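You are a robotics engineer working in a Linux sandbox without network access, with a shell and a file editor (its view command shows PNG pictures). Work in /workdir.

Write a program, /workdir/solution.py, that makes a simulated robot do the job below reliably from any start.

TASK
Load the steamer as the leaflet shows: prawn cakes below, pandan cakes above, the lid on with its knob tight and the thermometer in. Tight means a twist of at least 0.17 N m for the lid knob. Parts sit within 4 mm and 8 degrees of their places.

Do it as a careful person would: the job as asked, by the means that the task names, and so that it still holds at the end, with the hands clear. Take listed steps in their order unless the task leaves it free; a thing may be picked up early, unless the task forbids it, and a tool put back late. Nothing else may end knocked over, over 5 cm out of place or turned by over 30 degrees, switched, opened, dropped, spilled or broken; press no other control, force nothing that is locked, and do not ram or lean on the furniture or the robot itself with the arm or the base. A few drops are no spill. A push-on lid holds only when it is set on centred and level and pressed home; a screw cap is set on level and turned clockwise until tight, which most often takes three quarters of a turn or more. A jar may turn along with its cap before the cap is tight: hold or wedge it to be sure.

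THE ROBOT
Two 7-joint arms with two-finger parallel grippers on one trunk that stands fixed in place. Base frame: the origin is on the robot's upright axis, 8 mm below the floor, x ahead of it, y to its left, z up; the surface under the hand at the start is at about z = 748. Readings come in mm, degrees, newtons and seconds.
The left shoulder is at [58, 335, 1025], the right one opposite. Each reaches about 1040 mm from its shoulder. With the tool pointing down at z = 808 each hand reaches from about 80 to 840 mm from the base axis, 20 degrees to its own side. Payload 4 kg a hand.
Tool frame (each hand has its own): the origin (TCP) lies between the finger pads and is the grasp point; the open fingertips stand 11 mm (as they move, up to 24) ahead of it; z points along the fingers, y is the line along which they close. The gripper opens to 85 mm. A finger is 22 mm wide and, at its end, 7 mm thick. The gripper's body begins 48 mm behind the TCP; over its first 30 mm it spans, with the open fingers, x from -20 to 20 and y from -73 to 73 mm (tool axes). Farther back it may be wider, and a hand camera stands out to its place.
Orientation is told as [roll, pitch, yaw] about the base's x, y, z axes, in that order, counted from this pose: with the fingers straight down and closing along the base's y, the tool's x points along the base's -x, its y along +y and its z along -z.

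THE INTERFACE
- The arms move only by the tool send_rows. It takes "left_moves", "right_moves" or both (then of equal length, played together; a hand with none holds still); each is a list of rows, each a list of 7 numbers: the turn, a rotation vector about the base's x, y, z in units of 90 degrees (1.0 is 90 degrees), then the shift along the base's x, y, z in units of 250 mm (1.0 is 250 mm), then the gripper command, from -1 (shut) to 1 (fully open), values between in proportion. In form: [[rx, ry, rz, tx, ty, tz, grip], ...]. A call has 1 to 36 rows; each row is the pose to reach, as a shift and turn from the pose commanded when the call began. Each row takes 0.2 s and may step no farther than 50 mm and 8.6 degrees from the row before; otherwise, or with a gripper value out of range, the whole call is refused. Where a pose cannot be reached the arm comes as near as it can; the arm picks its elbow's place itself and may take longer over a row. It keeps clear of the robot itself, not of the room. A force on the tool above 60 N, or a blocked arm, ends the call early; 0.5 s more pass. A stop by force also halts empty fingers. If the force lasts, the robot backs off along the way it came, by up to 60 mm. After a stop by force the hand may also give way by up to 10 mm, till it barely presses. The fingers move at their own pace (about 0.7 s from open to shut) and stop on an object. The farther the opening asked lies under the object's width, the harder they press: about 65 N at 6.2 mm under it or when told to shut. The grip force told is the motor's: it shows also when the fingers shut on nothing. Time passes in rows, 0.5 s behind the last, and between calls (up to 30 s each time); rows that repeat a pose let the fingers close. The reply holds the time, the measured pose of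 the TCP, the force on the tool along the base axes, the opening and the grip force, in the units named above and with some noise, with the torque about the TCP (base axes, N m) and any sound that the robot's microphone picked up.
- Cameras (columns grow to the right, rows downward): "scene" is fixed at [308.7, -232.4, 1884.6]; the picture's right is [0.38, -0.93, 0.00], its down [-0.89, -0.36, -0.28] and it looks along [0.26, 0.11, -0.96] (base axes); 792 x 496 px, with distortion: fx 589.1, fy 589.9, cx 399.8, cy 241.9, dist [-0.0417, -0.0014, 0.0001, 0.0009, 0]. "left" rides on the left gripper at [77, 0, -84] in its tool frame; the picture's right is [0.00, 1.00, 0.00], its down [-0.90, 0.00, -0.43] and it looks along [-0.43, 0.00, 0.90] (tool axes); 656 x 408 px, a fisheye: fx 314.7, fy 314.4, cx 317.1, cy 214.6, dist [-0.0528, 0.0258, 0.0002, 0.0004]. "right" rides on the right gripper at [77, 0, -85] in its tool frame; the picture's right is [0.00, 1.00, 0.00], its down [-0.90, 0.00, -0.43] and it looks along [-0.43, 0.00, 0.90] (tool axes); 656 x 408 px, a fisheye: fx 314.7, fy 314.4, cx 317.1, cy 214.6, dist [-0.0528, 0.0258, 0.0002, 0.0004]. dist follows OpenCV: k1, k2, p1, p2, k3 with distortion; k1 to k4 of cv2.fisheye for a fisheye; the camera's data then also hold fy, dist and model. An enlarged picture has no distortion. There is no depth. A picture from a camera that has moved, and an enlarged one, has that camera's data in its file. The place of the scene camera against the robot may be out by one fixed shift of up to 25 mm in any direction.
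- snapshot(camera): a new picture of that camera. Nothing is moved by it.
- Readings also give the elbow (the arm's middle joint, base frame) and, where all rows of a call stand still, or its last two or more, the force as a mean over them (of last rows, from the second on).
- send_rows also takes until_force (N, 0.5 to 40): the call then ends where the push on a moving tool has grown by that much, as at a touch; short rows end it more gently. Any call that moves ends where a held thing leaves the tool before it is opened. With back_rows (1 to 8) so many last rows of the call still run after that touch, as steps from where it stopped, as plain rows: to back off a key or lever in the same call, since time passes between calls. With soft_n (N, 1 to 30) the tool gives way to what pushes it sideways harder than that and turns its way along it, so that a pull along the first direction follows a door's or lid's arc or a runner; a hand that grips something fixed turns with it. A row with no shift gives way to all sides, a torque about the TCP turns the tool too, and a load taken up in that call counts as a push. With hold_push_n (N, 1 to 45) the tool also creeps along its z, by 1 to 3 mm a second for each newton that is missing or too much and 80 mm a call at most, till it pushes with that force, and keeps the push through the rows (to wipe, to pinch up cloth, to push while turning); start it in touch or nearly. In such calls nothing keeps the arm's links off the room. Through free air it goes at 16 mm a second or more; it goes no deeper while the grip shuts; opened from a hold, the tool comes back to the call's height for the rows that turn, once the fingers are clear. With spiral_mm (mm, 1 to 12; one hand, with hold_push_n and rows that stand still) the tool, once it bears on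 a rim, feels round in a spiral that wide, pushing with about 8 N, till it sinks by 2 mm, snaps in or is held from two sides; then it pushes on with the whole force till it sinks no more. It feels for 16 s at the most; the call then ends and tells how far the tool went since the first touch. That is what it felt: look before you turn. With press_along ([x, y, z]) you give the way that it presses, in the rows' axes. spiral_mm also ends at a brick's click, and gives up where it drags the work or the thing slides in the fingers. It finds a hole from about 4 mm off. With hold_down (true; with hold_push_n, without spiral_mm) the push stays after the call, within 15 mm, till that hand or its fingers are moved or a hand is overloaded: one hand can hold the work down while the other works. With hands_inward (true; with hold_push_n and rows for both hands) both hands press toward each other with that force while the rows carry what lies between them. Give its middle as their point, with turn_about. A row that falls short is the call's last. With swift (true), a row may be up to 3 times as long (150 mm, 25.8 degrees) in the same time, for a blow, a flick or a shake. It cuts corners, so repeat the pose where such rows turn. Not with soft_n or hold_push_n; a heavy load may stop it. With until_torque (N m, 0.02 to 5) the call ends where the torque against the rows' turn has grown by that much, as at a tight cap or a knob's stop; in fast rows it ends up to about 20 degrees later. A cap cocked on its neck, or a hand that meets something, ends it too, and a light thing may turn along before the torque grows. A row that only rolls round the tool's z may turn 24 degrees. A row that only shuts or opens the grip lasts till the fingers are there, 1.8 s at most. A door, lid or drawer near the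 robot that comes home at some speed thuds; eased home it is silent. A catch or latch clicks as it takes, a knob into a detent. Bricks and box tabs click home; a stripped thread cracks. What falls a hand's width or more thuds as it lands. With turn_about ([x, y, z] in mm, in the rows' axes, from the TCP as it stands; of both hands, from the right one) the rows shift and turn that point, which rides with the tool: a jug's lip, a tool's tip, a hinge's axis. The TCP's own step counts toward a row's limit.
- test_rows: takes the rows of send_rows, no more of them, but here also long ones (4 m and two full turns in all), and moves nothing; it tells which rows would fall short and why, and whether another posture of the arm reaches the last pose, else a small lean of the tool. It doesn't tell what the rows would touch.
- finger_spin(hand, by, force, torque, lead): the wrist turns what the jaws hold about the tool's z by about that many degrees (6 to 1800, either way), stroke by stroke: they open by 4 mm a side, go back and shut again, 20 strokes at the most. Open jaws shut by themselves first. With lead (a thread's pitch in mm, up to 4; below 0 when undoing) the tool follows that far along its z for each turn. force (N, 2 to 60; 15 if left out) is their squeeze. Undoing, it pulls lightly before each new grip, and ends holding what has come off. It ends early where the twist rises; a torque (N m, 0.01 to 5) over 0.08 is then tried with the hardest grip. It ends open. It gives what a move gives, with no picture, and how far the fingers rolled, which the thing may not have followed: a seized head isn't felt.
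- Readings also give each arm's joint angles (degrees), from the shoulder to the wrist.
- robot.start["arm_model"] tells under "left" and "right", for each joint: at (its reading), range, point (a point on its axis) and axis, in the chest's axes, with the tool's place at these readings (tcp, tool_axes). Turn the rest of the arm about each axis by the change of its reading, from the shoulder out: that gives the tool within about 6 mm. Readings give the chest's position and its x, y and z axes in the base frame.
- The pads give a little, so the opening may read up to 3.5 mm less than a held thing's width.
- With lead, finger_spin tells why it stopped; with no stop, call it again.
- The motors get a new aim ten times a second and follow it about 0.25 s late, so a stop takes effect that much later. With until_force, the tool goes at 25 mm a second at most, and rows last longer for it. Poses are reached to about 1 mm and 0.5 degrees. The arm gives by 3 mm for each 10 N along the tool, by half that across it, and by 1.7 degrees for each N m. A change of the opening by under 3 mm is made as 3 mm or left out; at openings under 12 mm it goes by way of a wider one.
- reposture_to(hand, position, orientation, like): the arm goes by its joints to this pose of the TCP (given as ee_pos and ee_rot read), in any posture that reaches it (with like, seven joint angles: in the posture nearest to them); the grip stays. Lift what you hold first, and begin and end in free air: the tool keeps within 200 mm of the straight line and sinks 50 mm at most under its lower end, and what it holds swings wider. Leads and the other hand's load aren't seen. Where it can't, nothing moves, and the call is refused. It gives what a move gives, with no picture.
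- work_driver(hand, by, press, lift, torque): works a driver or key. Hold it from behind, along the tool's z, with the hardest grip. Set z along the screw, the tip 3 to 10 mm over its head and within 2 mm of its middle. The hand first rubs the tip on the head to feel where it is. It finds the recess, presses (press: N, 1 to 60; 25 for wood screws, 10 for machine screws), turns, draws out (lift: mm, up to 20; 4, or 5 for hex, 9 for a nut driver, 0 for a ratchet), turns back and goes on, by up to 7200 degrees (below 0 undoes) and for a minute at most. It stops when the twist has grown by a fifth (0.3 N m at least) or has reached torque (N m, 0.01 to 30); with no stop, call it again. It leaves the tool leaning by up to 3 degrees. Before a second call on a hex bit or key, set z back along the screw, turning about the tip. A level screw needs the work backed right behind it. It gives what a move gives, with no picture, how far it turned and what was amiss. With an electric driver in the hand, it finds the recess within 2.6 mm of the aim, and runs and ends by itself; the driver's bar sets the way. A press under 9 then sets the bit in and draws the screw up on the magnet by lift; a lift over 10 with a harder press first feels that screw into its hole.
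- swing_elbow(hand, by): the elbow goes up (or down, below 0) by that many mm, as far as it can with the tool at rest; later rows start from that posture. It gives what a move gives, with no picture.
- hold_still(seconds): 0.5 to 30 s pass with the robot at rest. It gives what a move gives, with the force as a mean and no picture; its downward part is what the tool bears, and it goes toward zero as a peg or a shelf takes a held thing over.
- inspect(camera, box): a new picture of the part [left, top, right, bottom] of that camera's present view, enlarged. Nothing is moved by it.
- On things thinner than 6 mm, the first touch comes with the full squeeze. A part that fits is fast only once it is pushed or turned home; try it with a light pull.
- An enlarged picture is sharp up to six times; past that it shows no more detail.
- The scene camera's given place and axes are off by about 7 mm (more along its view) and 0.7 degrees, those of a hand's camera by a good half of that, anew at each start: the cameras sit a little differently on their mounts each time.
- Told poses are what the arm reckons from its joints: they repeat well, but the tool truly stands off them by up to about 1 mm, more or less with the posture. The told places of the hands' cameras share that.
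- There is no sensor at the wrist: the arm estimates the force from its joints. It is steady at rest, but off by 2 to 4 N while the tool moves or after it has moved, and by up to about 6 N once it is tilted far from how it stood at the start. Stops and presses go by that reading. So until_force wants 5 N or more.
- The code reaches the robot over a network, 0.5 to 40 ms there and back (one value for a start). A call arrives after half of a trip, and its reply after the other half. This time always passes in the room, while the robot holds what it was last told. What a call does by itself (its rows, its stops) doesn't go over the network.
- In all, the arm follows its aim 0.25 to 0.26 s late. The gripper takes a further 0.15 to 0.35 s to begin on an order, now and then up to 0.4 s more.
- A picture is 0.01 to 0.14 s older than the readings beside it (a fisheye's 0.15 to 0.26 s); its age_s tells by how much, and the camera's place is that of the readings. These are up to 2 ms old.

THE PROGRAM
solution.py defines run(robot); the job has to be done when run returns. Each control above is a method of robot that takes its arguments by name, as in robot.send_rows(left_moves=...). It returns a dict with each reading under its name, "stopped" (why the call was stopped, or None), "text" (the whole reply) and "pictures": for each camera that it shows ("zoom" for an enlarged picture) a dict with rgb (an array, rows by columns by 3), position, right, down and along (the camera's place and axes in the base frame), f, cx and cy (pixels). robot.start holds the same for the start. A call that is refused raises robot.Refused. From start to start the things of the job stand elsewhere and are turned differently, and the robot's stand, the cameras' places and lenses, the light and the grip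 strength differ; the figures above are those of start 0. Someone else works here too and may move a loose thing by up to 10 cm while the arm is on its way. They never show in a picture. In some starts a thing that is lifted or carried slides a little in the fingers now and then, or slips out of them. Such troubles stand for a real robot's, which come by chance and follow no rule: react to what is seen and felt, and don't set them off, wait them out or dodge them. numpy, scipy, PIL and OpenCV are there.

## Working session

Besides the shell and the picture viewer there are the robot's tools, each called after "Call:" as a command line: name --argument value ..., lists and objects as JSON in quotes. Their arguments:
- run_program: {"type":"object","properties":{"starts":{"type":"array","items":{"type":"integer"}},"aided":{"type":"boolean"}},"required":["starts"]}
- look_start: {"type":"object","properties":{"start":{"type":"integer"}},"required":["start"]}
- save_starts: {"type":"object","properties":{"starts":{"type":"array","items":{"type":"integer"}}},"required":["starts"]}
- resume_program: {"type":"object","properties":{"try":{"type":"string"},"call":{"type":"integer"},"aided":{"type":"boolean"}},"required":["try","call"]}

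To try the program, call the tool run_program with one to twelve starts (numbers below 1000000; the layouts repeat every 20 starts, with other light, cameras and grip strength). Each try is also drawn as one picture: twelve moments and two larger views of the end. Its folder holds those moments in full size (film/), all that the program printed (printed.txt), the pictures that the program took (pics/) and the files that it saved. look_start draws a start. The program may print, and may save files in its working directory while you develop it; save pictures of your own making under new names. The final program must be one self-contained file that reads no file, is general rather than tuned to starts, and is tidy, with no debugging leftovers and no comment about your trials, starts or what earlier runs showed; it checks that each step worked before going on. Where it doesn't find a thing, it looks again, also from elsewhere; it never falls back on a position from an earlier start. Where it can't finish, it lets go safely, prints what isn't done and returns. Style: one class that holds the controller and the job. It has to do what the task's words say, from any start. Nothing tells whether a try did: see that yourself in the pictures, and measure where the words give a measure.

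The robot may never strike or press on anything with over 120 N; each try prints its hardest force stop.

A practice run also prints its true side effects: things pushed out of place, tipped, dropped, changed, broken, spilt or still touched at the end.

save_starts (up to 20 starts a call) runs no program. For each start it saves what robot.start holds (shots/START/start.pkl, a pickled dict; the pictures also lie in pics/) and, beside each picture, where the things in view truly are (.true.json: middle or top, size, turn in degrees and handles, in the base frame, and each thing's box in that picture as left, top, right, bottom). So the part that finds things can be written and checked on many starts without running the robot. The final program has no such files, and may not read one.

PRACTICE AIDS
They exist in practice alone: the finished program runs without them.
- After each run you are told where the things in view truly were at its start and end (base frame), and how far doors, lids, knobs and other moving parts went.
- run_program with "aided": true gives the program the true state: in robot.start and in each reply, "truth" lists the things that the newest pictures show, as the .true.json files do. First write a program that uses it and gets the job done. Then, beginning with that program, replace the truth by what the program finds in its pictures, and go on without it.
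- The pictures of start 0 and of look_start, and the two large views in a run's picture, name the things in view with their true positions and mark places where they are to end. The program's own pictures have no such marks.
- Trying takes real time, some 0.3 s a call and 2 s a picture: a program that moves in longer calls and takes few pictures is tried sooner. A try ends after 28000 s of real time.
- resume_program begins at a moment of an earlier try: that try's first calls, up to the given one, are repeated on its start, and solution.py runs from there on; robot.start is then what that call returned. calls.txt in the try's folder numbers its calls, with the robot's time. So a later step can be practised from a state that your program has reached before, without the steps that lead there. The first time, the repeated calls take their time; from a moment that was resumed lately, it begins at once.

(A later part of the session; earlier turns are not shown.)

```bash
cd /workdir && sed -n 381,800p dev/p3.py
```

```text
    def set_down(self, hand, at, axes):
        self.travel(hand, *self.holding(hand, at + Z * 30, axes))
        self.move(hand, by=Z * -22, until_force=8)
        self.move(hand, by=Z * -10, shift=2, until_force=5)
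        self.release(hand)

    def put_back(self, hand):
        """Sets the held part down where it was taken from."""
        self.unwind(hand)
        part = self.parts[self.held[hand][0]]
        poses = [self.holding(hand, part.at, turn(Z * a) @ part.axes) for a in range(0, 360, 12)]
        self.set_down(hand, part.at, self.easiest(hand, poses, part.shape.grip.loose)[0][1] @ self.held[hand][2])

    def carry(self, hand, name, place, by):
        """Takes an upright part and seats it at the place, turned by that angle or one that comes to the same."""
        part, plans = self.parts[name], []
        shape = part.shape
        leans = (0, 12, -12) if shape.radius > 50 else (0, 12, 22, 32, -15)
        for lean, side, first in product(leans, (1, -1)[:1 + bool(shape.grip.out)], range(0, shape.period, 12)):
            headings = np.arange(first, 360, shape.period)
            (pick, cost), (put, more) = (self.easiest(hand, [grip_pose(shape, at, a, lean, side) for a in turns], shape.grip.wide)
                                         for at, turns in ((part.at, headings), (place + Z * 24, headings + by)))
            plans.append((cost + more + (lean / 8) ** 2, pick, put))
        _, pick, put = min(plans, key=lambda plan: plan[0])
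        axes = put[1] @ pick[1].T @ turn(Z * bearing(part.axes[:, 0]))
        self.grasp(hand, name, *pick)
        if shape.radius > 50 and not self.on_steamer(part.at):
            self.vacated[hand].append(part.at)
        self.travel(hand, *self.holding(hand, place + Z * 26, axes))
        self.regard(hand)
        if shape is KNOB:
            place = self.steady_top(self.picture(hand)).at + Z * KNOB_SEAT
        self.seat(hand, place, axes, NESTING)
        self.release(hand)

    def grip_across(self, hand, part, slant):
        """The easiest grip across the width of a lying part, its axis at that slant to the fingers, and its cost."""
        floor, offsets = self.table, [0 * Z]
        if self.on_steamer(part.at):
            floor, offsets = self.parts[self.top].at[2] + PLATE, [X * x + Z * z for x in (0, -7, 7) for z in (0, 3)]
        poses, penalties, body = [], [], hand_points(part.shape.grip.loose)
        for roll, offset in product(range(0, 360, 6), offsets):
            axes = part.axes @ turn(Z * roll) @ turn(Y * -slant)
            at, lean = part.at - axes @ (14 * Z + offset), angle(axes[:, 2], -Z)
            if lean < 51 and abs(axes[2, 1]) < 0.45:
                lowest = (at + body[body[:, 3] == 0, :3] @ axes.T)[:, 2].min()
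                poses.append((at + upward(axes) * max(0, floor + 3 - lowest), axes))
                penalties.append((lean / 12) ** 2 + (axes[2, 1] / 0.07) ** 2 + 3 * abs(offset).sum())
        return self.easiest(hand, poses, self.opening_for(part), penalties) if poses else (None, np.inf)

    def set_upright(self, name):
        """Sets a fallen part on the table, as nearly upright as a hand can turn it."""
        part, plans = self.parts[name], []
        heights, tilts = np.transpose(part.shape.rests)
        for hand in SIDE:
            spots = self.vacated[hand] + [part.at] * (not self.on_steamer(part.at))
            if not spots or SIDE[hand] * (self.middle() - part.at[1]) > 150:
                continue
            picks = {slant: self.grip_across(hand, part, slant) for slant in range(-180, 180, 5)}
            for lean in range(-50, 66, 5):
                poses = [(flat(spot) + Z * (self.table + heights[0]) - 14 * axes[:, 2], axes)
                         for spot in spots for axes in (tool(a, lean) for a in range(0, 360, 15))]
                put, more = self.easiest(hand, poses, part.shape.grip.wide)
                for slant, (pick, cost) in picks.items():
                    plans.append((cost + more + (angle(put[1] @ turn(Y * slant) @ Z, Z) / 9) ** 2, hand, pick, put))
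        _, hand, pick, (at, axes) = min(plans, key=lambda plan: plan[0])
        self.grasp(hand, name, *pick)
        turned = axes @ self.held[hand][2]
        self.set_down(hand, flat(at + 14 * axes[:, 2]) + Z * (self.table + np.interp(angle(turned[:, 2], Z), tilts, heights)), turned)

    def steady_top(self, pic):
        """The steamer's uppermost part as this picture, taken from just above it, shows it."""
        top = self.parts[self.top]
        seen = fit(pic, top.shape, [(top.at, top.axes)], 10, SLIDE)
        if seen.score < 0.2:
            raise RuntimeError("the steamer is not where it was")
        return seen

    # ------------------------------------------------------------ the job: each step returns True once it is seen done

    def view_tier(self, hand, name):
        """Looks at a tier from several sides, which tells how the camera sits on the hand."""
        tier, views = self.examine(hand, name, TIER), []
        middle = tier.at + Z * 12
        for heading, lean, distance in ((0, 25, 330), (75, 35, 230), (75, 5, 210), (-75, 0, 210)):
            self.look_down(hand, middle, distance, [SIDE[hand] * heading], [lean])
            pic = self.picture(hand, middle, 95)
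            views.append((pic, fit(pic, TIER, [(tier.at + Z * z, tier.axes) for z in range(-10, 11, 2)], 20, FREE, tries=3)))
        self.tier_views[hand] = views
        return min(seen.score for _, seen in views) > 0.4 and mount_errors([views])[2] < 0.7

    def survey(self):
        errors, self.table, _ = mount_errors(list(self.tier_views.values()))
        self.mount = dict(zip(self.tier_views, errors))
        self.parts = {name: part._replace(at=flat(part.at) + Z * self.table) for name, part in self.parts.items()}
        pot = self.examine("right", "pot", POT)
        pics = [pic for hand in ("right", "left") for pic in self.sweep(hand, [0])]
        self.parts.update({f"leaflet {k}": leaflet for k, leaflet in enumerate(leaflets_in(pics, pot.at))})
        for note, pic in product((self.note_cakes, self.note_clutter), pics):
            note(pic)
        return True

    def stack(self, hand, name, shape):
        """Sets a tier or the lid on the steamer, centred over the pot and turned like it."""
        if not self.brought(name):
            base = self.examine_top(hand, TIER)
            turned = wrap(bearing(base.axes[:, 0]) - self.yaw, base.shape.period)
            self.yaw += turned * (base.shape is POT or abs(turned) > 5)
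        base, part = self.parts[self.top], self.examine(hand, name, shape)
        place = base.at + self.to_centre(base, 0.9) + Z * (base.shape.height - NESTING)
        by = wrap(self.yaw - bearing(part.axes[:, 0]), shape.period)
        if norm(part.at - place) > 2.8 or angle(part.axes[:, 2], Z) > 1.5 or abs(by) > (7 if shape is LID else 4):
            return self.carry(hand, name, place, by)
        self.top = name
        return True

    def lacks(self, flavour):
        return sum(flavour in name for name in self.parts) < len(HOLES)

    def add_cake(self, kind, cup):
        self.remember(f"{kind} cake {next(self.numbers)}", cup)

    def fill(self, flavour):
        """Sets one more cake in the top tier, or first stands up one that has fallen over."""
        self.find_cakes(flavour)
        tier = self.parts[self.top]
        loaded = [part.at for name, part in self.parts.items() if name.startswith("loaded")]
        holes = [hole for hole in (HOLES + Z * CUP_SEAT) @ tier.axes.T if all(norm(tier.at + hole - at) > 20 for at in loaded)]
        if not holes:
            self.check_tier("right", flavour)
            return all(part.shape is not FALLEN_CUP for part in self.parts.values())
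        names = [name for name in self.parts if name.startswith(flavour)]
        if not names:
            raise RuntimeError(f"no more {flavour} cakes are to be seen")
        for self.handled in names:
            if self.parts[self.handled].shape is FALLEN_CUP:
                return self.set_upright(self.handled)
        hand, self.handled, *plan = self.plan_cake(names, holes)
        self.load_cake(hand, self.handled, *plan)

    def plan_cake(self, names, holes):
        """Shares the holes out so that every cake can be brought to its own, and picks the easiest one."""
        middle, styles = self.parts[self.top].at, list(product(SIDE, (0, 12, 22, -15)))
        picks = {(name, hand, lean): self.easiest(hand, [grip_pose(CUP, self.parts[name].at, a, lean) for a in range(0, 360, 12)],
                                                  CUP.grip.wide, excess(SIDE[hand] * (middle - self.parts[name].at)[1], 100, 10))
                 for name in names for hand, lean in styles}
        puts = [{(hand, lean): self.easiest(hand, [grip_pose(CUP, middle + hole + Z * 54, bearing(hole) + a, lean) for a in (0, 180)],
                                            CUP.grip.loose, (lean / 8) ** 2) for hand, lean in styles} for hole in holes]
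        costs = np.array([[[picks[(name, *style)][1] + put[style][1] for style in styles] for put in puts] for name in names])
        plans = []
        for cake, hole in zip(*linear_sum_assignment(costs.min(2))):
            name, (hand, lean) = names[cake], styles[costs[cake, hole].argmin()]
            pick, cost = picks[name, hand, lean]
            urgency = 20 * self.on_steamer(self.aim[hand][:3]) - cost
            plans.append((urgency, hand, name, holes[hole], pick, puts[hole][hand, lean][0]))
        return max(plans, key=lambda plan: plan[0])[1:]

    def load_cake(self, hand, name, hole, pick, put):
        self.grasp(hand, name, *pick)
        self.travel(hand, *put)
        self.regard(hand)
        place, axes = self.steady_top(self.picture(hand)).at + hole, self.in_hand(hand).axes
        self.seat(hand, place, turn(swing(axes[:, 2], Z)) @ axes, 10)
        self.release(hand)
        pic = self.picture(hand, place + Z * 20, 70)
        with suppress(RuntimeError):
            place = self.steady_top(pic).at + hole
        if not seated(pic, place):
            raise RuntimeError(f"the {name} does not sit in its hole")
        self.parts[f"loaded {name}"] = self.parts.pop(name)._replace(at=place)

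    def find_cakes(self, flavour):
        """Looks for the cakes that are not known; one that was handled but not loaded may now lie anywhere."""
        last = self.parts.pop(self.handled, None)
        near = "right" if (last.at[1] < self.middle() if last else self.attempt % 2) else "left"
        if last or self.attempt and self.lacks(flavour):
            self.check_tier(near, flavour)
        for hand, first in ((near, [last.at] if last else []), (OTHER[near], [])):
            pics = self.sweep(hand, [self.attempt + 1], first)
            while self.lacks(flavour) and (pic := next(pics, None)):
                cup = self.spot(hand, pic, FALLEN_CUP)
                if cup and angle(cup.axes[:, 2], Z) > 25:
                    self.add_cake(flavour, cup)
                    self.note_clutter(self.picture(hand))
                else:
                    self.note_cakes(pic)

    def check_tier(self, hand, flavour):
        """Notes anew which cakes sit in the top tier's holes, and which lie in it otherwise."""
        tier = self.examine_top(hand, TIER)
        middle, holes = tier.at + Z * 30, HOLES @ tier.axes.T
        above = self.picture(hand, middle, 110)
        self.look_down(hand, middle, 240, leans=ASLANT)
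        aslant = self.picture(hand, middle, 110)
        self.parts = {name: part for name, part in self.parts.items() if flavour not in name or not self.on_steamer(part.at)}
        taken = [place for place in tier.at + holes + Z * CUP_SEAT if seated(aslant, place)]
        for place in taken:
            self.add_cake(f"loaded {flavour}", Found(CUP, place, UPRIGHT, 1))
        strays = strays_in(tier, above, aslant)
        while self.lacks(flavour) and (cup := next(strays, None)):
            if all(norm(cup.at - place - Z * 20) > 19 for place in taken):
                taken.append(cup.at - Z * 20)
                self.add_cake(flavour, cup)

    def brought(self, name):
        return name in self.parts and self.on_steamer(self.parts[name].at)

    def knob_on(self, seat):
        self.look_down("right", seat, 200, leans=ASLANT)
        seen = fit(self.picture("right", seat + Z * 15, 45), KNOB, [(seat, UPRIGHT)], 8, SLIDE)
        return seen.score > 0.4 and norm(seen.at - seat) < 5

    def set_knob(self):
        lid = self.examine_top("right", LID) if self.attempt > self.brought("knob") else self.parts["lid"]
        seat = lid.at + Z * KNOB_SEAT
        if self.brought("knob") and self.knob_on(seat):
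            return True
        knob = self.examine("right", "knob", *((KNOB, FALLEN_KNOB) if self.attempt else (KNOB,)))
        self.note_clutter(self.picture("right"))
        if knob.shape is FALLEN_KNOB:
            return self.set_upright("knob")
        self.carry("right", "knob", seat, 0)

    def tighten(self):
        """The left hand screws the knob down, while the right one holds the lid by its grommet."""
        lid = self.examine_top("right", KNOBBED_LID)
        seat, ahead = lid.at + Z * KNOB_SEAT, bearing(lid.at - SHOULDER["left"])
        short = norm(overreach("left", *grip_pose(KNOB, seat, 0)))
        lean, half = (short / 3.2, 50) if short > 11 else (0, 100)
        self.park("right")
        self.travel("left", *grip_pose(KNOB, seat + Z * 20, ahead - half, lean), KNOB.grip.loose)
        seat += np.mean([self.knob_offset(seat, heading, lean) for heading in (ahead - half, ahead + half)], 0)
        seat += self.hold_lid(lid)
        if self.round_knob(seat, ahead + half, lean, until_force=10):
            raise RuntimeError("the fingers met something at the knob")
        for _ in range(1300 // half):
            self.set_opening("left", KNOB.grip.firm)
            if not self.grips("left"):
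                raise RuntimeError("the fingers did not close on the knob")
            if tight := self.stroke(seat - Z * 0.5, ahead - half, lean):
                break
            self.set_opening("left", 44)
            self.round_knob(seat, ahead + half, lean)
        self.set_opening("right", 36)
        self.round_knob(seat, self.aim["left"][6] + wrap(self.yaw - bearing(lid.axes[:, 0])) + 2, lean)
        self.move("left", by=Z * -2)
        self.set_opening("left", 44)
        for hand in SIDE:
            self.move(hand, by=Z * 20, shift=10)
        self.screwed *= tight                     # a knob that never gets tight has not taken the thread
        return tight

    def hold_lid(self, lid):
        """Pinches the grommet and eases the lid up and off the tier's wall. Returns how far that has moved the knob."""
        at, axes = fork_pose(lid.at, bearing(lid.axes[:, 0]))
        self.travel("right", at + Z * 22, axes, 24)
        if self.move("right", at, shift=4, until_force=8) and self.aim["right"][2] > at[2] + 3:
            raise RuntimeError("the fingers met something at the grommet")
        self.set_opening("right", 0)
        if not self.grips("right"):
            raise RuntimeError("the fingers did not close on the grommet")
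        shift = flat(self.parts["upper tier"].at - lid.at)
        shift = unit(shift) * min(norm(shift), 2) * (norm(shift) < 5)
        self.move("right", *fork_pose(lid.at + shift + Z * 3, bearing(lid.axes[:, 0])), shift=1.5)
        return shift + Z * 2

    def sunk(self):
        return Z * THREAD_PITCH * min(self.screwed / 360, THREAD_TURNS)

    def round_knob(self, seat, heading, lean, **limits):
        """Takes the left hand round the knob's axis to that heading."""
        start = self.aim["left"][6]
        headings = np.linspace(start, heading, 2 + int(abs(heading - start) / 23))
        stops = [coordinates(*grip_pose(KNOB, seat - self.sunk(), a, lean), a) for a in headings]
        stopped = self.play("left", stops, twist=8.4 if lean else 23.5, **limits)
        self.screwed += (start - self.aim["left"][6]) * (self.opening["left"] <= KNOB.grip.firm)
        return stopped

    def knob_offset(self, seat, heading, lean):
        self.round_knob(seat + Z * 20, heading, lean)
        knob = fit(self.picture("left", seat + Z * 20, 40), KNOB, [(seat - self.sunk(), UPRIGHT)], 6, SLIDE)
        if knob.score < 0.4:
            raise RuntimeError("the knob is not where it was")
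        return flat(knob.at - seat)

    def stroke(self, seat, end, lean):
        """Turns the gripped knob: briskly while the thread runs free, then by feel. Returns whether it is tight."""
        brisk = min(360 * THREAD_TURNS - 40 - self.screwed, self.aim["left"][6] - end)
        if brisk > 1:
            self.round_knob(seat, self.aim["left"][6] - brisk, lean, until_torque=0.7)
        if self.aim["left"][6] < end + 1:
            return False
        self.set_opening("left", 0)
        self.set_opening("right", 19)
        if self.turn_by_feel(seat, end, lean):
            return True
        self.set_opening("right", 0)
        return False

    def turn_by_feel(self, seat, end, lean):
        """The twist shows in how far the loose grommet pushes the right hand aside, about 1 mm for 0.12 N m.

        The left arm gives way as well, and is aimed against that so that the lid stays centred.
        Weak fingers may slip on the tight knob, so a lesser twist that lasts will also do.
        """
        bias, strained = 0, 0
        while (heading := self.aim["left"][6]) > end + 1:
            give = (self.pose("right")[0] - self.aim["right"][:3]) @ toward(self.yaw - 90)
            strained += give > 1.6
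            if give > 2.6 or strained > 9:
                self.round_knob(seat, heading + give + 1.5, lean)
                return True
            bias = np.clip(bias + 0.7 * flat(grip_pose(KNOB, seat, heading, lean)[0] - self.pose("left")[0]), -4, 4)
            self.round_knob(seat + bias, heading - min(4, 3.9 - give), lean)
        return False

    def straighten_lid(self):
        """Eases the lid back by its knob if it has followed the tightening; lifted, it puts no twist on the thread.

        It goes past the middle by its play, which brings the tier under it back as well.
        """
        lid = self.examine_top("right", KNOBBED_LID)
        by, shift = wrap(self.yaw - bearing(lid.axes[:, 0])), self.to_centre(lid, 5)
        if abs(by) < 4 and norm(shift) < 1.6 + self.attempt and angle(lid.axes[:, 2], Z) < 2:
            return True
        knob = lid.at + Z * KNOB_SEAT - self.sunk()
        poses = [grip_pose(KNOB, knob + Z * 24, a, lean) for a in range(-90, 91, 15) for lean in (0, 12)]
        pose, _ = self.easiest("right", poses, KNOB.grip.loose, [(shift @ axes[:, 0]) ** 2 for _, axes in poses])
        self.travel("right", *pose, KNOB.grip.loose)
        self.move("right", by=Z * -24, until_force=10)
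        self.close_on("right", "knob", Found(KNOB, knob, UPRIGHT, 1))
        self.move("right", by=Z * 3, shift=1.5)
        for beyond in (self.to_centre(lid, 3.4) / 2, 0):
            self.move("right", *self.holding("right", knob + shift + beyond + Z * 3, turn(Z * by)), shift=1, twist=2)
        self.move("right", by=Z * -3, shift=1.5)
        self.release("right")

    def gauge_place(self):
        return self.parts["lid"].at + self.parts["lid"].axes @ GROMMET + Z * 6

    def insertion(self, offset, turned):
        """The tool pose that holds the thermometer just over the grommet, with the hand away from the knob, and its cost."""
        above, headings = self.gauge_place() + Z * (GAUGE.height + 8), range(0, 360, 12)
        return self.easiest("right", [(above - tool(a) @ turned.T @ offset, tool(a) @ turned.T) for a in headings],
                            GAUGE.grip.loose, [excess(abs(wrap(a - self.yaw - 180)), 40, 3) for a in headings])

    def resting(self, slant):
        """How to stand the thermometer on its edge where another part has left room: the tool's axes, the dial's place, the cost."""
        plans = []
        for spot, heading, droop in product(self.vacated["right"], range(0, 360, 20), (0, 8)):
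            gauge = Found(GAUGE, spot + Z * GAUGE.radius, turn(Z * heading) @ turn(Y * (90 - droop)), 1)
            put, cost = self.grip_across("right", gauge, slant)
            plans.append((put and put[1], gauge.at, cost + droop + (self.grip_across("right", gauge, -75)[1] if put else 0)))
        return min(plans, key=lambda plan: plan[2])

    def gauge_in(self):
        place = self.gauge_place()
        self.look_down("right", place, 170, leans=ASLANT)
        seen = fit(self.picture("right", place, 40), GAUGE, [(place + Z * z, tool(0)) for z in range(0, 21, 2)], 3, SHIFT, tries=11)
        return seen.score > 0.4 and norm(seen.at - place) < 5

    def insert_gauge(self):
        """Takes the thermometer and puts it in; if it lies the wrong way for that, first stands it on its edge."""
        if self.brought("thermometer") and self.gauge_in():
            return True
        if self.attempt:
            self.examine_top("right", KNOBBED_LID)
        gauge, plans = self.examine("right", "thermometer", GAUGE), []
        self.note_clutter(self.picture("right"))
        for slant in range(-145, 146, 10):
            pick, cost = self.grip_across("right", gauge, slant)
            if pick and -90 < slant < -60:
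                plans.append((cost + self.insertion(14 * Z, turn(Y * slant))[1] + ((slant + 75) / 8) ** 2, pick, slant, None))
            elif pick:
                *rest, more = self.resting(slant)
                plans.append((cost + more + 40, pick, slant, rest))
        _, pick, slant, rest = min(plans, key=lambda plan: plan[0])
        self.parts["thermometer"] = gauge._replace(axes=pick[1] @ turn(Y * slant))
        self.grasp("right", "thermometer", *pick)
        if rest:
            return self.set_down("right", rest[1], rest[0] @ self.held["right"][2])
        self.travel("right", *self.insertion(*self.held["right"][1:])[0])
        self.regard("right")
        axes = self.in_hand("right").axes
        self.seat("right", self.gauge_place(), turn(swing(axes[:, 2], -Z)) @ axes, 30)
        self.release("right")

    def stand_back(self):
        for hand in SIDE:
            self.park(hand)
        return True

    def let_go(self, hand):
        """Frees the hand: what it carries is put back, anything else is let go of where it is."""
        for _ in range(3):
            try:
                if hand in self.held:
                    return self.put_back(hand)
                self.set_opening(hand, min(self.read(hand, "opening") + 8, 85))
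                return self.move(hand, by=Z * 30, shift=15)
            except Exception as setback:
                print(f"Setback: {setback}")

    def persist(self, step, tries):
        for self.attempt in range(tries):
            try:
                if step():
                    return True
            except Exception as setback:
                print(f"Setback: {setback}")
                for hand in sorted(SIDE, key=lambda h: h in self.held):
                    self.let_go(hand)
        return False

    def job(self):
        return [("measuring the left camera", partial(self.view_tier, "left", "lower tier"), 4),
                ("measuring the right camera", partial(self.view_tier, "right", "upper tier"), 4),
                ("surveying the table", self.survey, 3),
                ("the lower tier", partial(self.stack, "left", "lower tier", TIER), 7),
```

```bash
cd /workdir && sed -n 800,830p dev/p3.py; cat dev/h.py; cat dev/x5.py; cat dev/res.py; cat dev/rg.sh dev/lg.sh dev/st.sh; cat dev/sub.py; cat dev/mkr.py
```

```text
                ("the lower tier", partial(self.stack, "left", "lower tier", TIER), 7),
                ("the prawn cakes", partial(self.fill, "prawn"), 18),
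                ("the upper tier", partial(self.stack, "right", "upper tier", TIER), 7),
                ("the pandan cakes", partial(self.fill, "pandan"), 18),
                ("the lid", partial(self.stack, "right", "lid", LID), 7),
                ("the knob", self.set_knob, 8),
                ("tightening the knob", self.tighten, 3),
                ("straightening the lid", self.straighten_lid, 4),
                ("the thermometer", self.insert_gauge, 9)]

    def run(self):
        job = self.job()
        while job and self.persist(*job[0][1:]):
            job.pop(0)
        self.persist(self.stand_back, 3)
        print("Not done: " + ", ".join(label for label, _, _ in job) if job else "The steamer is loaded.")


def run(robot):
    SteamerLoader(robot).run()


# ======== development harness
import sys, time, pickle, traceback
np.set_printoptions(precision=1,suppress=True,linewidth=220)
T0=time.time(); LOG=open('log.txt','w',1); _print=print; S={'n':0,'truth':None,'me':None,'calls':0}
def log(*a): _print('%4.0f %5.0f #%d'%(time.time()-T0,S['me'].readings['time_s'] if S['me'] else 0,S['calls']),*a,file=LOG)
def print(*a): log('PRINT',*a); _print(*a)
NAMES={id(POT):'steamer pot',id(TIER):'steamer tier',id(CUP):'cake',id(LID):'steamer lid',id(KNOBBED_LID):'steamer lid',id(KNOB):'lid knob',id(GAUGE):'thermometer',id(FALLEN_CUP):' cake',id(FALLEN_KNOB):' knob',id(LEAFLET):'leaflet'}
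def versus(f):
    n=NAMES.get(id(f.shape),'?'); c=f.at+f.axes[:,2]*(15 if f.shape is GAUGE else f.shape.height/2+3*(f.shape.height<0))
    L=[t for t in S['truth'] or [] if t['name'].endswith(n)]
    s='%s %s yaw %.1f tilt %.1f score %.2f'%(n,f.at,bearing(f.axes[:,0]),angle(f.axes[:,2],-Z if f.shape is GAUGE else Z),f.score)
    if L:
        t=min(L,key=lambda t:norm(c-t['centre'])); s+=' ERR %s yaw %.1f ttilt %d'%(c-t['centre'],wrap(bearing(f.axes[:,0])-t['yaw'],f.shape.period) if f.shape.period>12 else 0,t['tilt'])
    return s
def wrapf(name):
    g=globals()[name]
    def w(*a,**k):
        r=g(*a,**k); c=sys._getframe(1).f_code.co_name
        if c not in('locate','<listcomp>') or name=='locate': log('   ',name,c,versus(r))
        return r
    globals()[name]=w
wrapf('fit'); wrapf('locate')
class Counted:
    def __init__(s,r): s.r=r; s.start=r.start; s.Refused=r.Refused
    def __getattr__(s,k):
        def f(**kw): S['calls']+=1; return getattr(s.r,k)(**kw)
        return f
class Dev(SteamerLoader):
    def play(s,h,stops,*a,**k):
        f=sys._getframe(1); c=f.f_code.co_name+'<'+f.f_back.f_code.co_name
        try: return super().play(h,stops,*a,**k)
        finally:
            r=s.readings; ex=[l[:160] for l in r['text'].split('\n') if not l.startswith(('stops so','left_','right_','chest','time_s','left joints','right joints','stopped'))]
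            e=coordinates(*s.pose(h),stops[-1][6])-stops[-1]
            log(h[0],c,s.pose(h)[0],'h%.0f l%.0f'%(s.aim[h][6],norm(s.aim[h][3:6])),'e',e[:3],'%.1f'%norm(e[3:]),'F',s.read(h,'contact_force'),'M%.2f'%s.read(h,'moment')[2],'o',r[h+'_opening'],r[h+'_gripper_force'],'j',np.round(r[h+'_joint angles']).astype(int),(r['stopped'] or '')[:110],ex or '',*(['GIVE',(s.pose('right')[0]-s.aim['right'][:3])[:2],s.read('right','contact_force')[0],'S%.0f'%s.screwed] if 'round_knob' in c else []))
    def picture(s,h,*a):
        p=super().picture(h,*a); S['n']+=1; c=sys._getframe(1).f_code.co_name
        q={k:v for k,v in p.items() if k!='rgb'}; q['png']=cv2.imencode('.png',p['rgb'])[1]; q['truth']=S['truth']; q['table']=s.table; q['held']=s.in_hand(h)[1:3] if h in s.held else None; q['top']=s.parts[s.top][1:3] if s.top in s.parts else None
        pickle.dump(q,open('p%03d.pkl'%S['n'],'wb')); log('PIC',S['n'],h,c); return p
    def state(s):
        d={k:v for k,v in s.__dict__.items() if k not in('robot','readings','tier_views')}
        d['parts']={n:(NAMES[id(p.shape)],*p[1:]) for n,p in s.parts.items()}; d['lens']={h:{k:v for k,v in s.robot.start['pictures'][h].items() if k!='rgb'} for h in SIDE}; return d
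    def persist(s,step,tries):
        S['step']=S.get('step',-1)+1; pickle.dump((S['calls'],S['step'],s.state()),open('state%d.pkl'%S['step'],'wb'))
        log('STEP',S['step'],getattr(step,'func',step).__name__); r=super().persist(step,tries)
        if S['step']==2:
            log('table',s.table,s.mount,'clutter',len(s.clutter))
            for n,p in s.parts.items(): log('   ',n,p.at,'%.2f'%p.score)
        return r
    def job(s): return super().job()[S.get('step',-1)+1:LAST]
    def let_go(s,h):
        if sys.exc_info()[1]: log('TRACE',[f.name for f in traceback.extract_tb(sys.exc_info()[2])],sys.exc_info()[1])
        return super().let_go(h)
LAST=99; RESUME=None
def run(robot):
    r=Counted(robot)
    for k in('snapshot','inspect'):
        def f(k=k,**kw):
            S['calls']+=1; x=getattr(robot,k)(**kw); S['truth']=x.get('truth'); return x
        setattr(r,k,f)
    me=S['me']=Dev(r)
    if RESUME:
        import base64; R=pickle.loads(base64.b64decode(RESUME))
        S['calls'],step,d=R if isinstance(R,tuple) else R[min(R,key=lambda t:abs(t-robot.start['time_s']))]
        S['step']=step-1; sh={NAMES[id(x)]:x for x in(POT,TIER,CUP,KNOBBED_LID,LID,KNOB,GAUGE,LEAFLET)}
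        r.start=dict(r.start,pictures={h:dict(v,rgb=np.zeros((408,656,3),np.uint8)) for h,v in d.pop('lens').items()})
        d['parts']={n:Found(sh[p[0]],*p[1:]) for n,p in d['parts'].items()}; me.__dict__.update(d)
        if 'last' in d: globals()['LAST']=d['last']
        if 'slipped' in d: h=d['slipped']; me.parts[me.handled]=me.parts[me.handled]._replace(at=me.pose(h)[0]-Z*35); me.let_go(h)
    try: me.run()
    except Exception: log(traceback.format_exc()); raise
    log('END cpu',time.process_time())

V={'v':0,'kind':'R'}
def hold_lid(self,lid):
    yaw=bearing(lid.axes[:,0]); at,axes=fork_pose(lid.at,yaw)
    self.travel("right", at + Z * 22, axes, 24)
    if self.move("right", at, shift=4, until_force=8) and self.aim["right"][2] > at[2] + 3: raise RuntimeError("met grommet")
    self.set_opening("right", 0)
    shift = flat(self.parts["upper tier"].at - lid.at); shift = unit(shift) * min(norm(shift), 2) * (norm(shift) < 5)
    lift,tilt,up=[(3,0,2),(4.5,1.0,3.2)][V['v']]
    self.move("right", at+shift+Z*lift, turn(tilt*toward(yaw+90))@axes, shift=1.5)
    state(self,'held')
    return shift + Z * up
Dev.hold_lid=hold_lid
_stroke=Dev.stroke
def stroke(s,seat,end,lean):
    h=s.aim['left'][6]
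    if V['kind']=='F':
        s.round_knob(seat,end,lean,until_torque=0.7)
        if s.screwed<500: return False
        s.set_opening('left',44); s.set_opening('left',30); s.round_knob(seat,h,lean,until_torque=0.7); V['n']+=1
        return V['n']==3
    if V['kind']=='T' and not V['n']:
        V['n']=1; s.set_opening('left',44); s.round_knob(seat,h-60,lean); s.set_opening('left',0); s.round_knob(seat,h,lean); s.screwed=1385; return False
    return _stroke(s,seat,end,lean)
Dev.stroke=stroke
def state(s,tag):
    if tag=='held': s.robot.snapshot(camera='left')
    else: s.examine_top('right',KNOBBED_LID)
    log('STATE',repr((tag,V['kind'],V['v'],[(t['name'][:12],*t['centre'],t['yaw'],t['tilt'],*t['foot_top_z']) for t in S['truth'] if abs(t['centre'][0]-s.parts['pot'].at[0])<70 and abs(t['centre'][1]-s.parts['pot'].at[1])<70])))
    T=[t for t in S['truth'] if t['name']=='steamer tier']; L=[t for t in S['truth'] if t['name']=='steamer lid']
    if tag!='held' and len(T)==2 and L:
        u=s.parts['upper tier']; s.parts['upper tier']=u._replace(at=flat(s.parts['lid'].at+np.subtract(max(T,key=lambda t:t['centre'][2])['centre'],L[0]['centre']))+Z*u.at[2])
_tighten=Dev.tighten
def tighten(s):
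    k0=np.random.default_rng().integers(2); state(s,'start')
    for k,kind in enumerate('F'*8+'R'+'T'*9):
        V.update(v=int(k+k0)%2,kind=kind,n=0)
        SteamerLoader.persist(s,partial(_tighten,s),1); state(s,'after')
        if kind!='F': SteamerLoader.persist(s,s.straighten_lid,3); state(s,'straight')
    return True
Dev.tighten=tighten
"""end state per run, from the pictures' truth (aided) """
import sys,glob,re
for run in sys.argv[1:]:
    for d in sorted(glob.glob(f'/workdir/runs/{run}*')):
        step=0; out=[]
        for l in open(d+'/log.txt'):
            if ' STEP ' in l: step=int(l.split('STEP')[1].split()[0])
            if ' PRINT ' in l: out.append('%d%s %s'%(step,l.split()[2],l.split('PRINT')[1].strip().replace('Setback: ','')[:60]))
        print(d.split('/')[-1],l.split()[:3],*out,sep='; ')
#!/bin/bash
# rg.sh run from to [pattern] [width]
awk -v a=$2 -v b=$3 '{n=substr($3,2)+0} n>=a && n<=b' /workdir/runs/$1/log.txt | grep -v -E "seated.*score 0\.[0-3]|listcomp.*score 0\.[0-5]|note_cakes|likely_places.*score 0\.[0-4]" | grep -E "${4:-.}" | sed -E 's/^ *[0-9]+ +[0-9]+ //; s/ +/ /g; s/\[ /[/g; s/ \]/]/g; s/steamer //; s/stopped in row ([0-9]+) \((left|right) hand\): the force on the tool changed.*/TOUCH/; s/\. / /g; s/\.\]/]/g' | cut -c1-${5:-170}
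#!/bin/bash
# lg.sh run pattern [width]
grep -E "$2" runs/$1/log.txt | sed -E 's/^ *[0-9]+ +[0-9]+ //; s/ +/ /g; s/\[ /[/g; s/ \]/]/g; s/steamer //; s/stopped in row ([0-9]+) \((left|right) hand\): the force on the tool changed.*/TOUCH/' | cut -c1-${3:-170}
#!/bin/bash
# st.sh run step [pattern] [width]
awk "/STEP $2 /{f=1} /STEP $(($2+1)) /{f=0} f" runs/$1/log.txt | grep -E "${3:-.}" | sed -E 's/^ *[0-9]+ +[0-9]+ //; s/ +/ /g; s/\[ /[/g; s/ \]/]/g; s/steamer //; s/thermometer/th/; s/stopped in row ([0-9]+) \((left|right) hand\): the force on the tool changed.*/TOUCH/; s/\. / /g; s/\.\]/]/g' | cut -c1-${4:-170}
def sub(f,a,b,n=1):
    f='/workdir/dev/'+f+'.py'; s=open(f).read(); assert s.count(a)==n,(f,a,s.count(a)); open(f,'w').write(s.replace(a,b))
def between(f,a,z,b):
    """replace from start of a up to (not including) z"""
    f='/workdir/dev/'+f+'.py'; s=open(f).read(); assert s.count(a)==1,(f,a,s.count(a)); i=s.index(a); j=s.index(z,i+len(a)); open(f,'w').write(s[:i]+b+s[j:])
"""mkr.py run:step:last[:call] ... [x*.py]"""
import sys,pickle,base64,re,os,numpy as np
os.system('/workdir/dev/mk.sh'); R={}; extra=''
for a in sys.argv[1:]:
    if a.endswith('.py'): extra+=open('/workdir/dev/'+a).read(); continue
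    run,step,last,*call=a.split(':'); D=f'/workdir/runs/{run}/'
    c,k,d=pickle.load(open(D+f'state{step}.pkl','rb')); d['last']=int(last); d['tag']=run
    if isinstance(d['vacated'],list): d['vacated']={'right':d['vacated'],'left':[pickle.load(open(D+'state3.pkl','rb'))[2]['parts']['lower tier'][1]]}
    if call:
        G=[np.array(re.search(r'\[(.*?)\]',l)[1].split(),float) for l in open(D+'log.txt') if 'fit grasp cake' in l and c<int(l.split()[2][1:])<int(call[0])]
        N=[min(d['parts'],key=lambda n:np.linalg.norm(d['parts'][n][1]-g)) for g in G]
        N=list(dict.fromkeys(n for n,g in zip(N,G) if 'cake' in n and np.linalg.norm(d['parts'][n][1]-g)<15))
        for n in N[:-1]: d['parts'].pop(n)
        c=int(call[0]); d['handled']=N[-1]; d.pop('aim')
        d['slipped']={'l':'left','r':'right'}[next(l.split()[3] for l in open(D+'log.txt') if f' #{c} ' in l)]
    t=float(open(D+'calls.txt').readlines()[c-1].split()[1]); R[t]=(c,k,d); print(run,'call',c,t)
open('/workdir/solution.py','a').write("RESUME='%s'\n"%base64.b64encode(pickle.dumps(R)).decode()+extra)
```

```bash
cd /workdir && ls runs/057_start435 | head -30; cat runs/057_start435/printed.txt | head -50; wc runs/057_start435/log.txt
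```

```text
calls.txt
film
film.png
log.txt
p001.pkl
p002.pkl
p003.pkl
p004.pkl
p005.pkl
p006.pkl
p007.pkl
p008.pkl
p009.pkl
p010.pkl
p011.pkl
p012.pkl
p013.pkl
p014.pkl
p015.pkl
p016.pkl
p017.pkl
p018.pkl
p019.pkl
p020.pkl
p021.pkl
p022.pkl
p023.pkl
p024.pkl
p025.pkl
p026.pkl
Not done: the prawn cakes, the upper tier, the pandan cakes, the lid, the knob, tightening the knob
   845  19821 101787 runs/057_start435/log.txt
```

```bash
cd /workdir && dev/st.sh 057_start435 4 "check_tier|cup_in_hole|PIC|PRINT" 150 | tail -75 | head -60
```

```text
#297 fit cup_in_hole cake [519.4 -44.6 810.3] yaw -0.0 tilt 0.7 score 0.72 ERR [-0.8 -0.5 1.3] yaw 0.0 ttilt 0
#297 fit cup_in_hole cake [561.3 -92.2 810.6] yaw 0.0 tilt 1.4 score 0.72 ERR [-1 0 1.6] yaw 0.0 ttilt 0
#297 fit cup_in_hole cake [558.7 -91.8 815.4] yaw 0.2 tilt 4.9 score 0.74 ERR [-3.6 1.3 6.3] yaw 0.0 ttilt 0
#297 fit cup_in_hole cake [617.7 -67.4 810.9] yaw 0.0 tilt 1.0 score 0.78 ERR [-1.5 -0.3 1.9] yaw 0.0 ttilt 0
#297 fit cup_in_hole cake [629 -69 816.3] yaw 4.2 tilt 39.7 score 0.84 ERR [1.8 -0.7 4.3] yaw 0.0 ttilt 0
#297 fit cup_in_hole cake [612 -5.3 811] yaw -0.0 tilt 0.7 score 0.83 ERR [-1.1 -0.4 2] yaw 0.0 ttilt 0
#297 fit cup_in_hole cake [614.4 -4.7 809.4] yaw -0.2 tilt 5.8 score 0.86 ERR [0.1 -0.1 0.4] yaw 0.0 ttilt 0
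#297 fit cup_in_hole cake [552.9 8.8 810.2] yaw -0.0 tilt 1.7 score 0.73 ERR [-0.4 -0.5 1.2] yaw 0.0 ttilt 0
#297 fit cup_in_hole cake [549.9 8.4 815.4] yaw -0.2 tilt 5.1 score 0.80 ERR [-3.1 -1.7 6.4] yaw 0.0 ttilt 0
#297 fit cup_in_hole cake [519.1 -44.5 810.5] yaw 0.0 tilt 0.2 score 0.71 ERR [-0.9 -0.5 1.5] yaw 0.0 ttilt 0
#297 fit cup_in_hole cake [519.4 -44.6 810.3] yaw -0.0 tilt 0.7 score 0.72 ERR [-0.8 -0.5 1.3] yaw 0.0 ttilt 0
#297 fit cup_in_hole cake [561.3 -92.2 810.6] yaw 0.0 tilt 1.4 score 0.72 ERR [-1 0 1.6] yaw 0.0 ttilt 0
#297 fit cup_in_hole cake [558.7 -91.8 815.4] yaw 0.2 tilt 4.9 score 0.74 ERR [-3.6 1.3 6.3] yaw 0.0 ttilt 0
#297 fit cup_in_hole cake [617.7 -67.4 810.9] yaw 0.0 tilt 1.0 score 0.78 ERR [-1.5 -0.3 1.9] yaw 0.0 ttilt 0
#297 fit cup_in_hole cake [629 -69 816.3] yaw 4.2 tilt 39.7 score 0.84 ERR [1.8 -0.7 4.3] yaw 0.0 ttilt 0
#297 fit cup_in_hole cake [612 -5.3 811] yaw -0.0 tilt 0.7 score 0.83 ERR [-1.1 -0.4 2] yaw 0.0 ttilt 0
#297 fit cup_in_hole cake [614.4 -4.7 809.4] yaw -0.2 tilt 5.8 score 0.86 ERR [0.1 -0.1 0.4] yaw 0.0 ttilt 0
#302 PIC 99 left grasp
#313 PIC 100 left look_closely
#314 PIC 101 left check_tier
#316 PIC 102 left check_tier
#316 fit cup_in_hole cake [553.3 9.4 809.8] yaw -0.0 tilt 2.0 score 0.69 ERR [-0 0.1 0.8] yaw 0.0 ttilt 0
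#316 fit cup_in_hole cake [560.1 11.1 813.6] yaw -2.8 tilt 24.9 score 0.75 ERR [1.9 0.3 3.4] yaw 0.0 ttilt 0
#316 fit cup_in_hole cake [519.4 -43.8 809.6] yaw -0.0 tilt 0.8 score 0.66 ERR [-0.8 0.2 0.6] yaw 0.0 ttilt 0
#316 fit cup_in_hole cake [523.5 -49.4 814.4] yaw 1.8 tilt 20.4 score 0.67 ERR [0.3 -2.2 4.6] yaw 0.0 ttilt 0
#316 fit cup_in_hole cake [561 -91.5 809.5] yaw 0.0 tilt 1.0 score 0.68 ERR [-1.2 0.6 0.5] yaw 0.0 ttilt 0
#316 fit cup_in_hole cake [568.4 -97.3 815.4] yaw 6.2 tilt 33.3 score 0.74 ERR [0.7 -1 4.2] yaw 0.0 ttilt 0
#316 fit cup_in_hole cake [617.9 -67.1 810] yaw -0.0 tilt 1.5 score 0.70 ERR [-1.4 -0.1 1] yaw 0.0 ttilt 0
#316 fit cup_in_hole cake [625.6 -67.4 813.2] yaw -0.1 tilt 29.5 score 0.77 ERR [0.2 0.3 2.5] yaw 0.0 ttilt 0
#316 fit cup_in_hole cake [611.4 -1 811.7] yaw -0.0 tilt 1.9 score 0.18 ERR [58.8 -9.9 2.7] yaw 0.0 ttilt 0
#316 fit cup_in_hole cake [600.8 7.7 810.5] yaw 7.6 tilt 44.7 score 0.31 ERR [56.3 -4.8 -2.2] yaw 0.0 ttilt 0
#316 fit cup_in_hole cake [553.3 9.4 809.8] yaw -0.0 tilt 2.0 score 0.69 ERR [-0 0.1 0.8] yaw 0.0 ttilt 0
#316 fit cup_in_hole cake [560.1 11.1 813.6] yaw -2.8 tilt 24.9 score 0.75 ERR [1.9 0.3 3.4] yaw 0.0 ttilt 0
#316 fit cup_in_hole cake [519.4 -43.8 809.6] yaw -0.0 tilt 0.8 score 0.66 ERR [-0.8 0.2 0.6] yaw 0.0 ttilt 0
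#316 fit cup_in_hole cake [523.5 -49.4 814.4] yaw 1.8 tilt 20.4 score 0.67 ERR [0.3 -2.2 4.6] yaw 0.0 ttilt 0
#316 fit cup_in_hole cake [561 -91.5 809.5] yaw 0.0 tilt 1.0 score 0.68 ERR [-1.2 0.6 0.5] yaw 0.0 ttilt 0
#316 fit cup_in_hole cake [568.4 -97.3 815.4] yaw 6.2 tilt 33.3 score 0.74 ERR [0.7 -1 4.2] yaw 0.0 ttilt 0
#316 fit cup_in_hole cake [617.9 -67.1 810] yaw -0.0 tilt 1.5 score 0.70 ERR [-1.4 -0.1 1] yaw 0.0 ttilt 0
#316 fit cup_in_hole cake [625.6 -67.4 813.2] yaw -0.1 tilt 29.5 score 0.77 ERR [0.2 0.3 2.5] yaw 0.0 ttilt 0
#316 fit cup_in_hole cake [611.4 -1 811.7] yaw -0.0 tilt 1.9 score 0.18 ERR [58.8 -9.9 2.7] yaw 0.0 ttilt 0
#316 fit cup_in_hole cake [600.8 7.7 810.5] yaw 7.6 tilt 44.7 score 0.31 ERR [56.3 -4.8 -2.2] yaw 0.0 ttilt 0
#320 PIC 103 left sweep
#321 PIC 104 left likely_places
#322 PIC 105 left likely_places
#324 PIC 106 left look_closely
#326 PIC 107 left look_closely
#330 PIC 108 left grasp
#336 PIC 109 left regard
#337 PIC 110 left load_cake
#342 PIC 111 left load_cake
#342 fit cup_in_hole cake [613 -6.1 810.1] yaw -0.0 tilt 0.1 score 0.80 ERR [-0 -0.1 1.1] yaw 0.0 ttilt 0
#342 fit cup_in_hole cake [613 -6.1 810.1] yaw -0.0 tilt 0.1 score 0.80 ERR [-0 -0.1 1.1] yaw 0.0 ttilt 0
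#345 PIC 112 right look_closely
#346 PIC 113 right check_tier
#348 PIC 114 right check_tier
#348 fit cup_in_hole cake [553 8.8 809.9] yaw -0.0 tilt 1.3 score 0.78 ERR [-0.2 -0.4 0.9] yaw 0.0 ttilt 0
#348 fit cup_in_hole cake [549.8 8.5 815.5] yaw -0.2 tilt 5.1 score 0.81 ERR [-3.1 -1.6 6.4] yaw 0.0 ttilt 0
#348 fit cup_in_hole cake [519.1 -44.2 810.3] yaw 0.0 tilt 0.4 score 0.80 ERR [-0.8 -0.3 1.3] yaw 0.0 ttilt 0
#348 fit cup_in_hole cake [519.3 -44.3 810.2] yaw -0.0 tilt 0.3 score 0.80 ERR [-0.7 -0.4 1.2] yaw 0.0 ttilt 0
#348 fit cup_in_hole cake [561.2 -92.1 810.6] yaw 0.0 tilt 1.4 score 0.78 ERR [-0.9 0.2 1.6] yaw 0.0 ttilt 0
```

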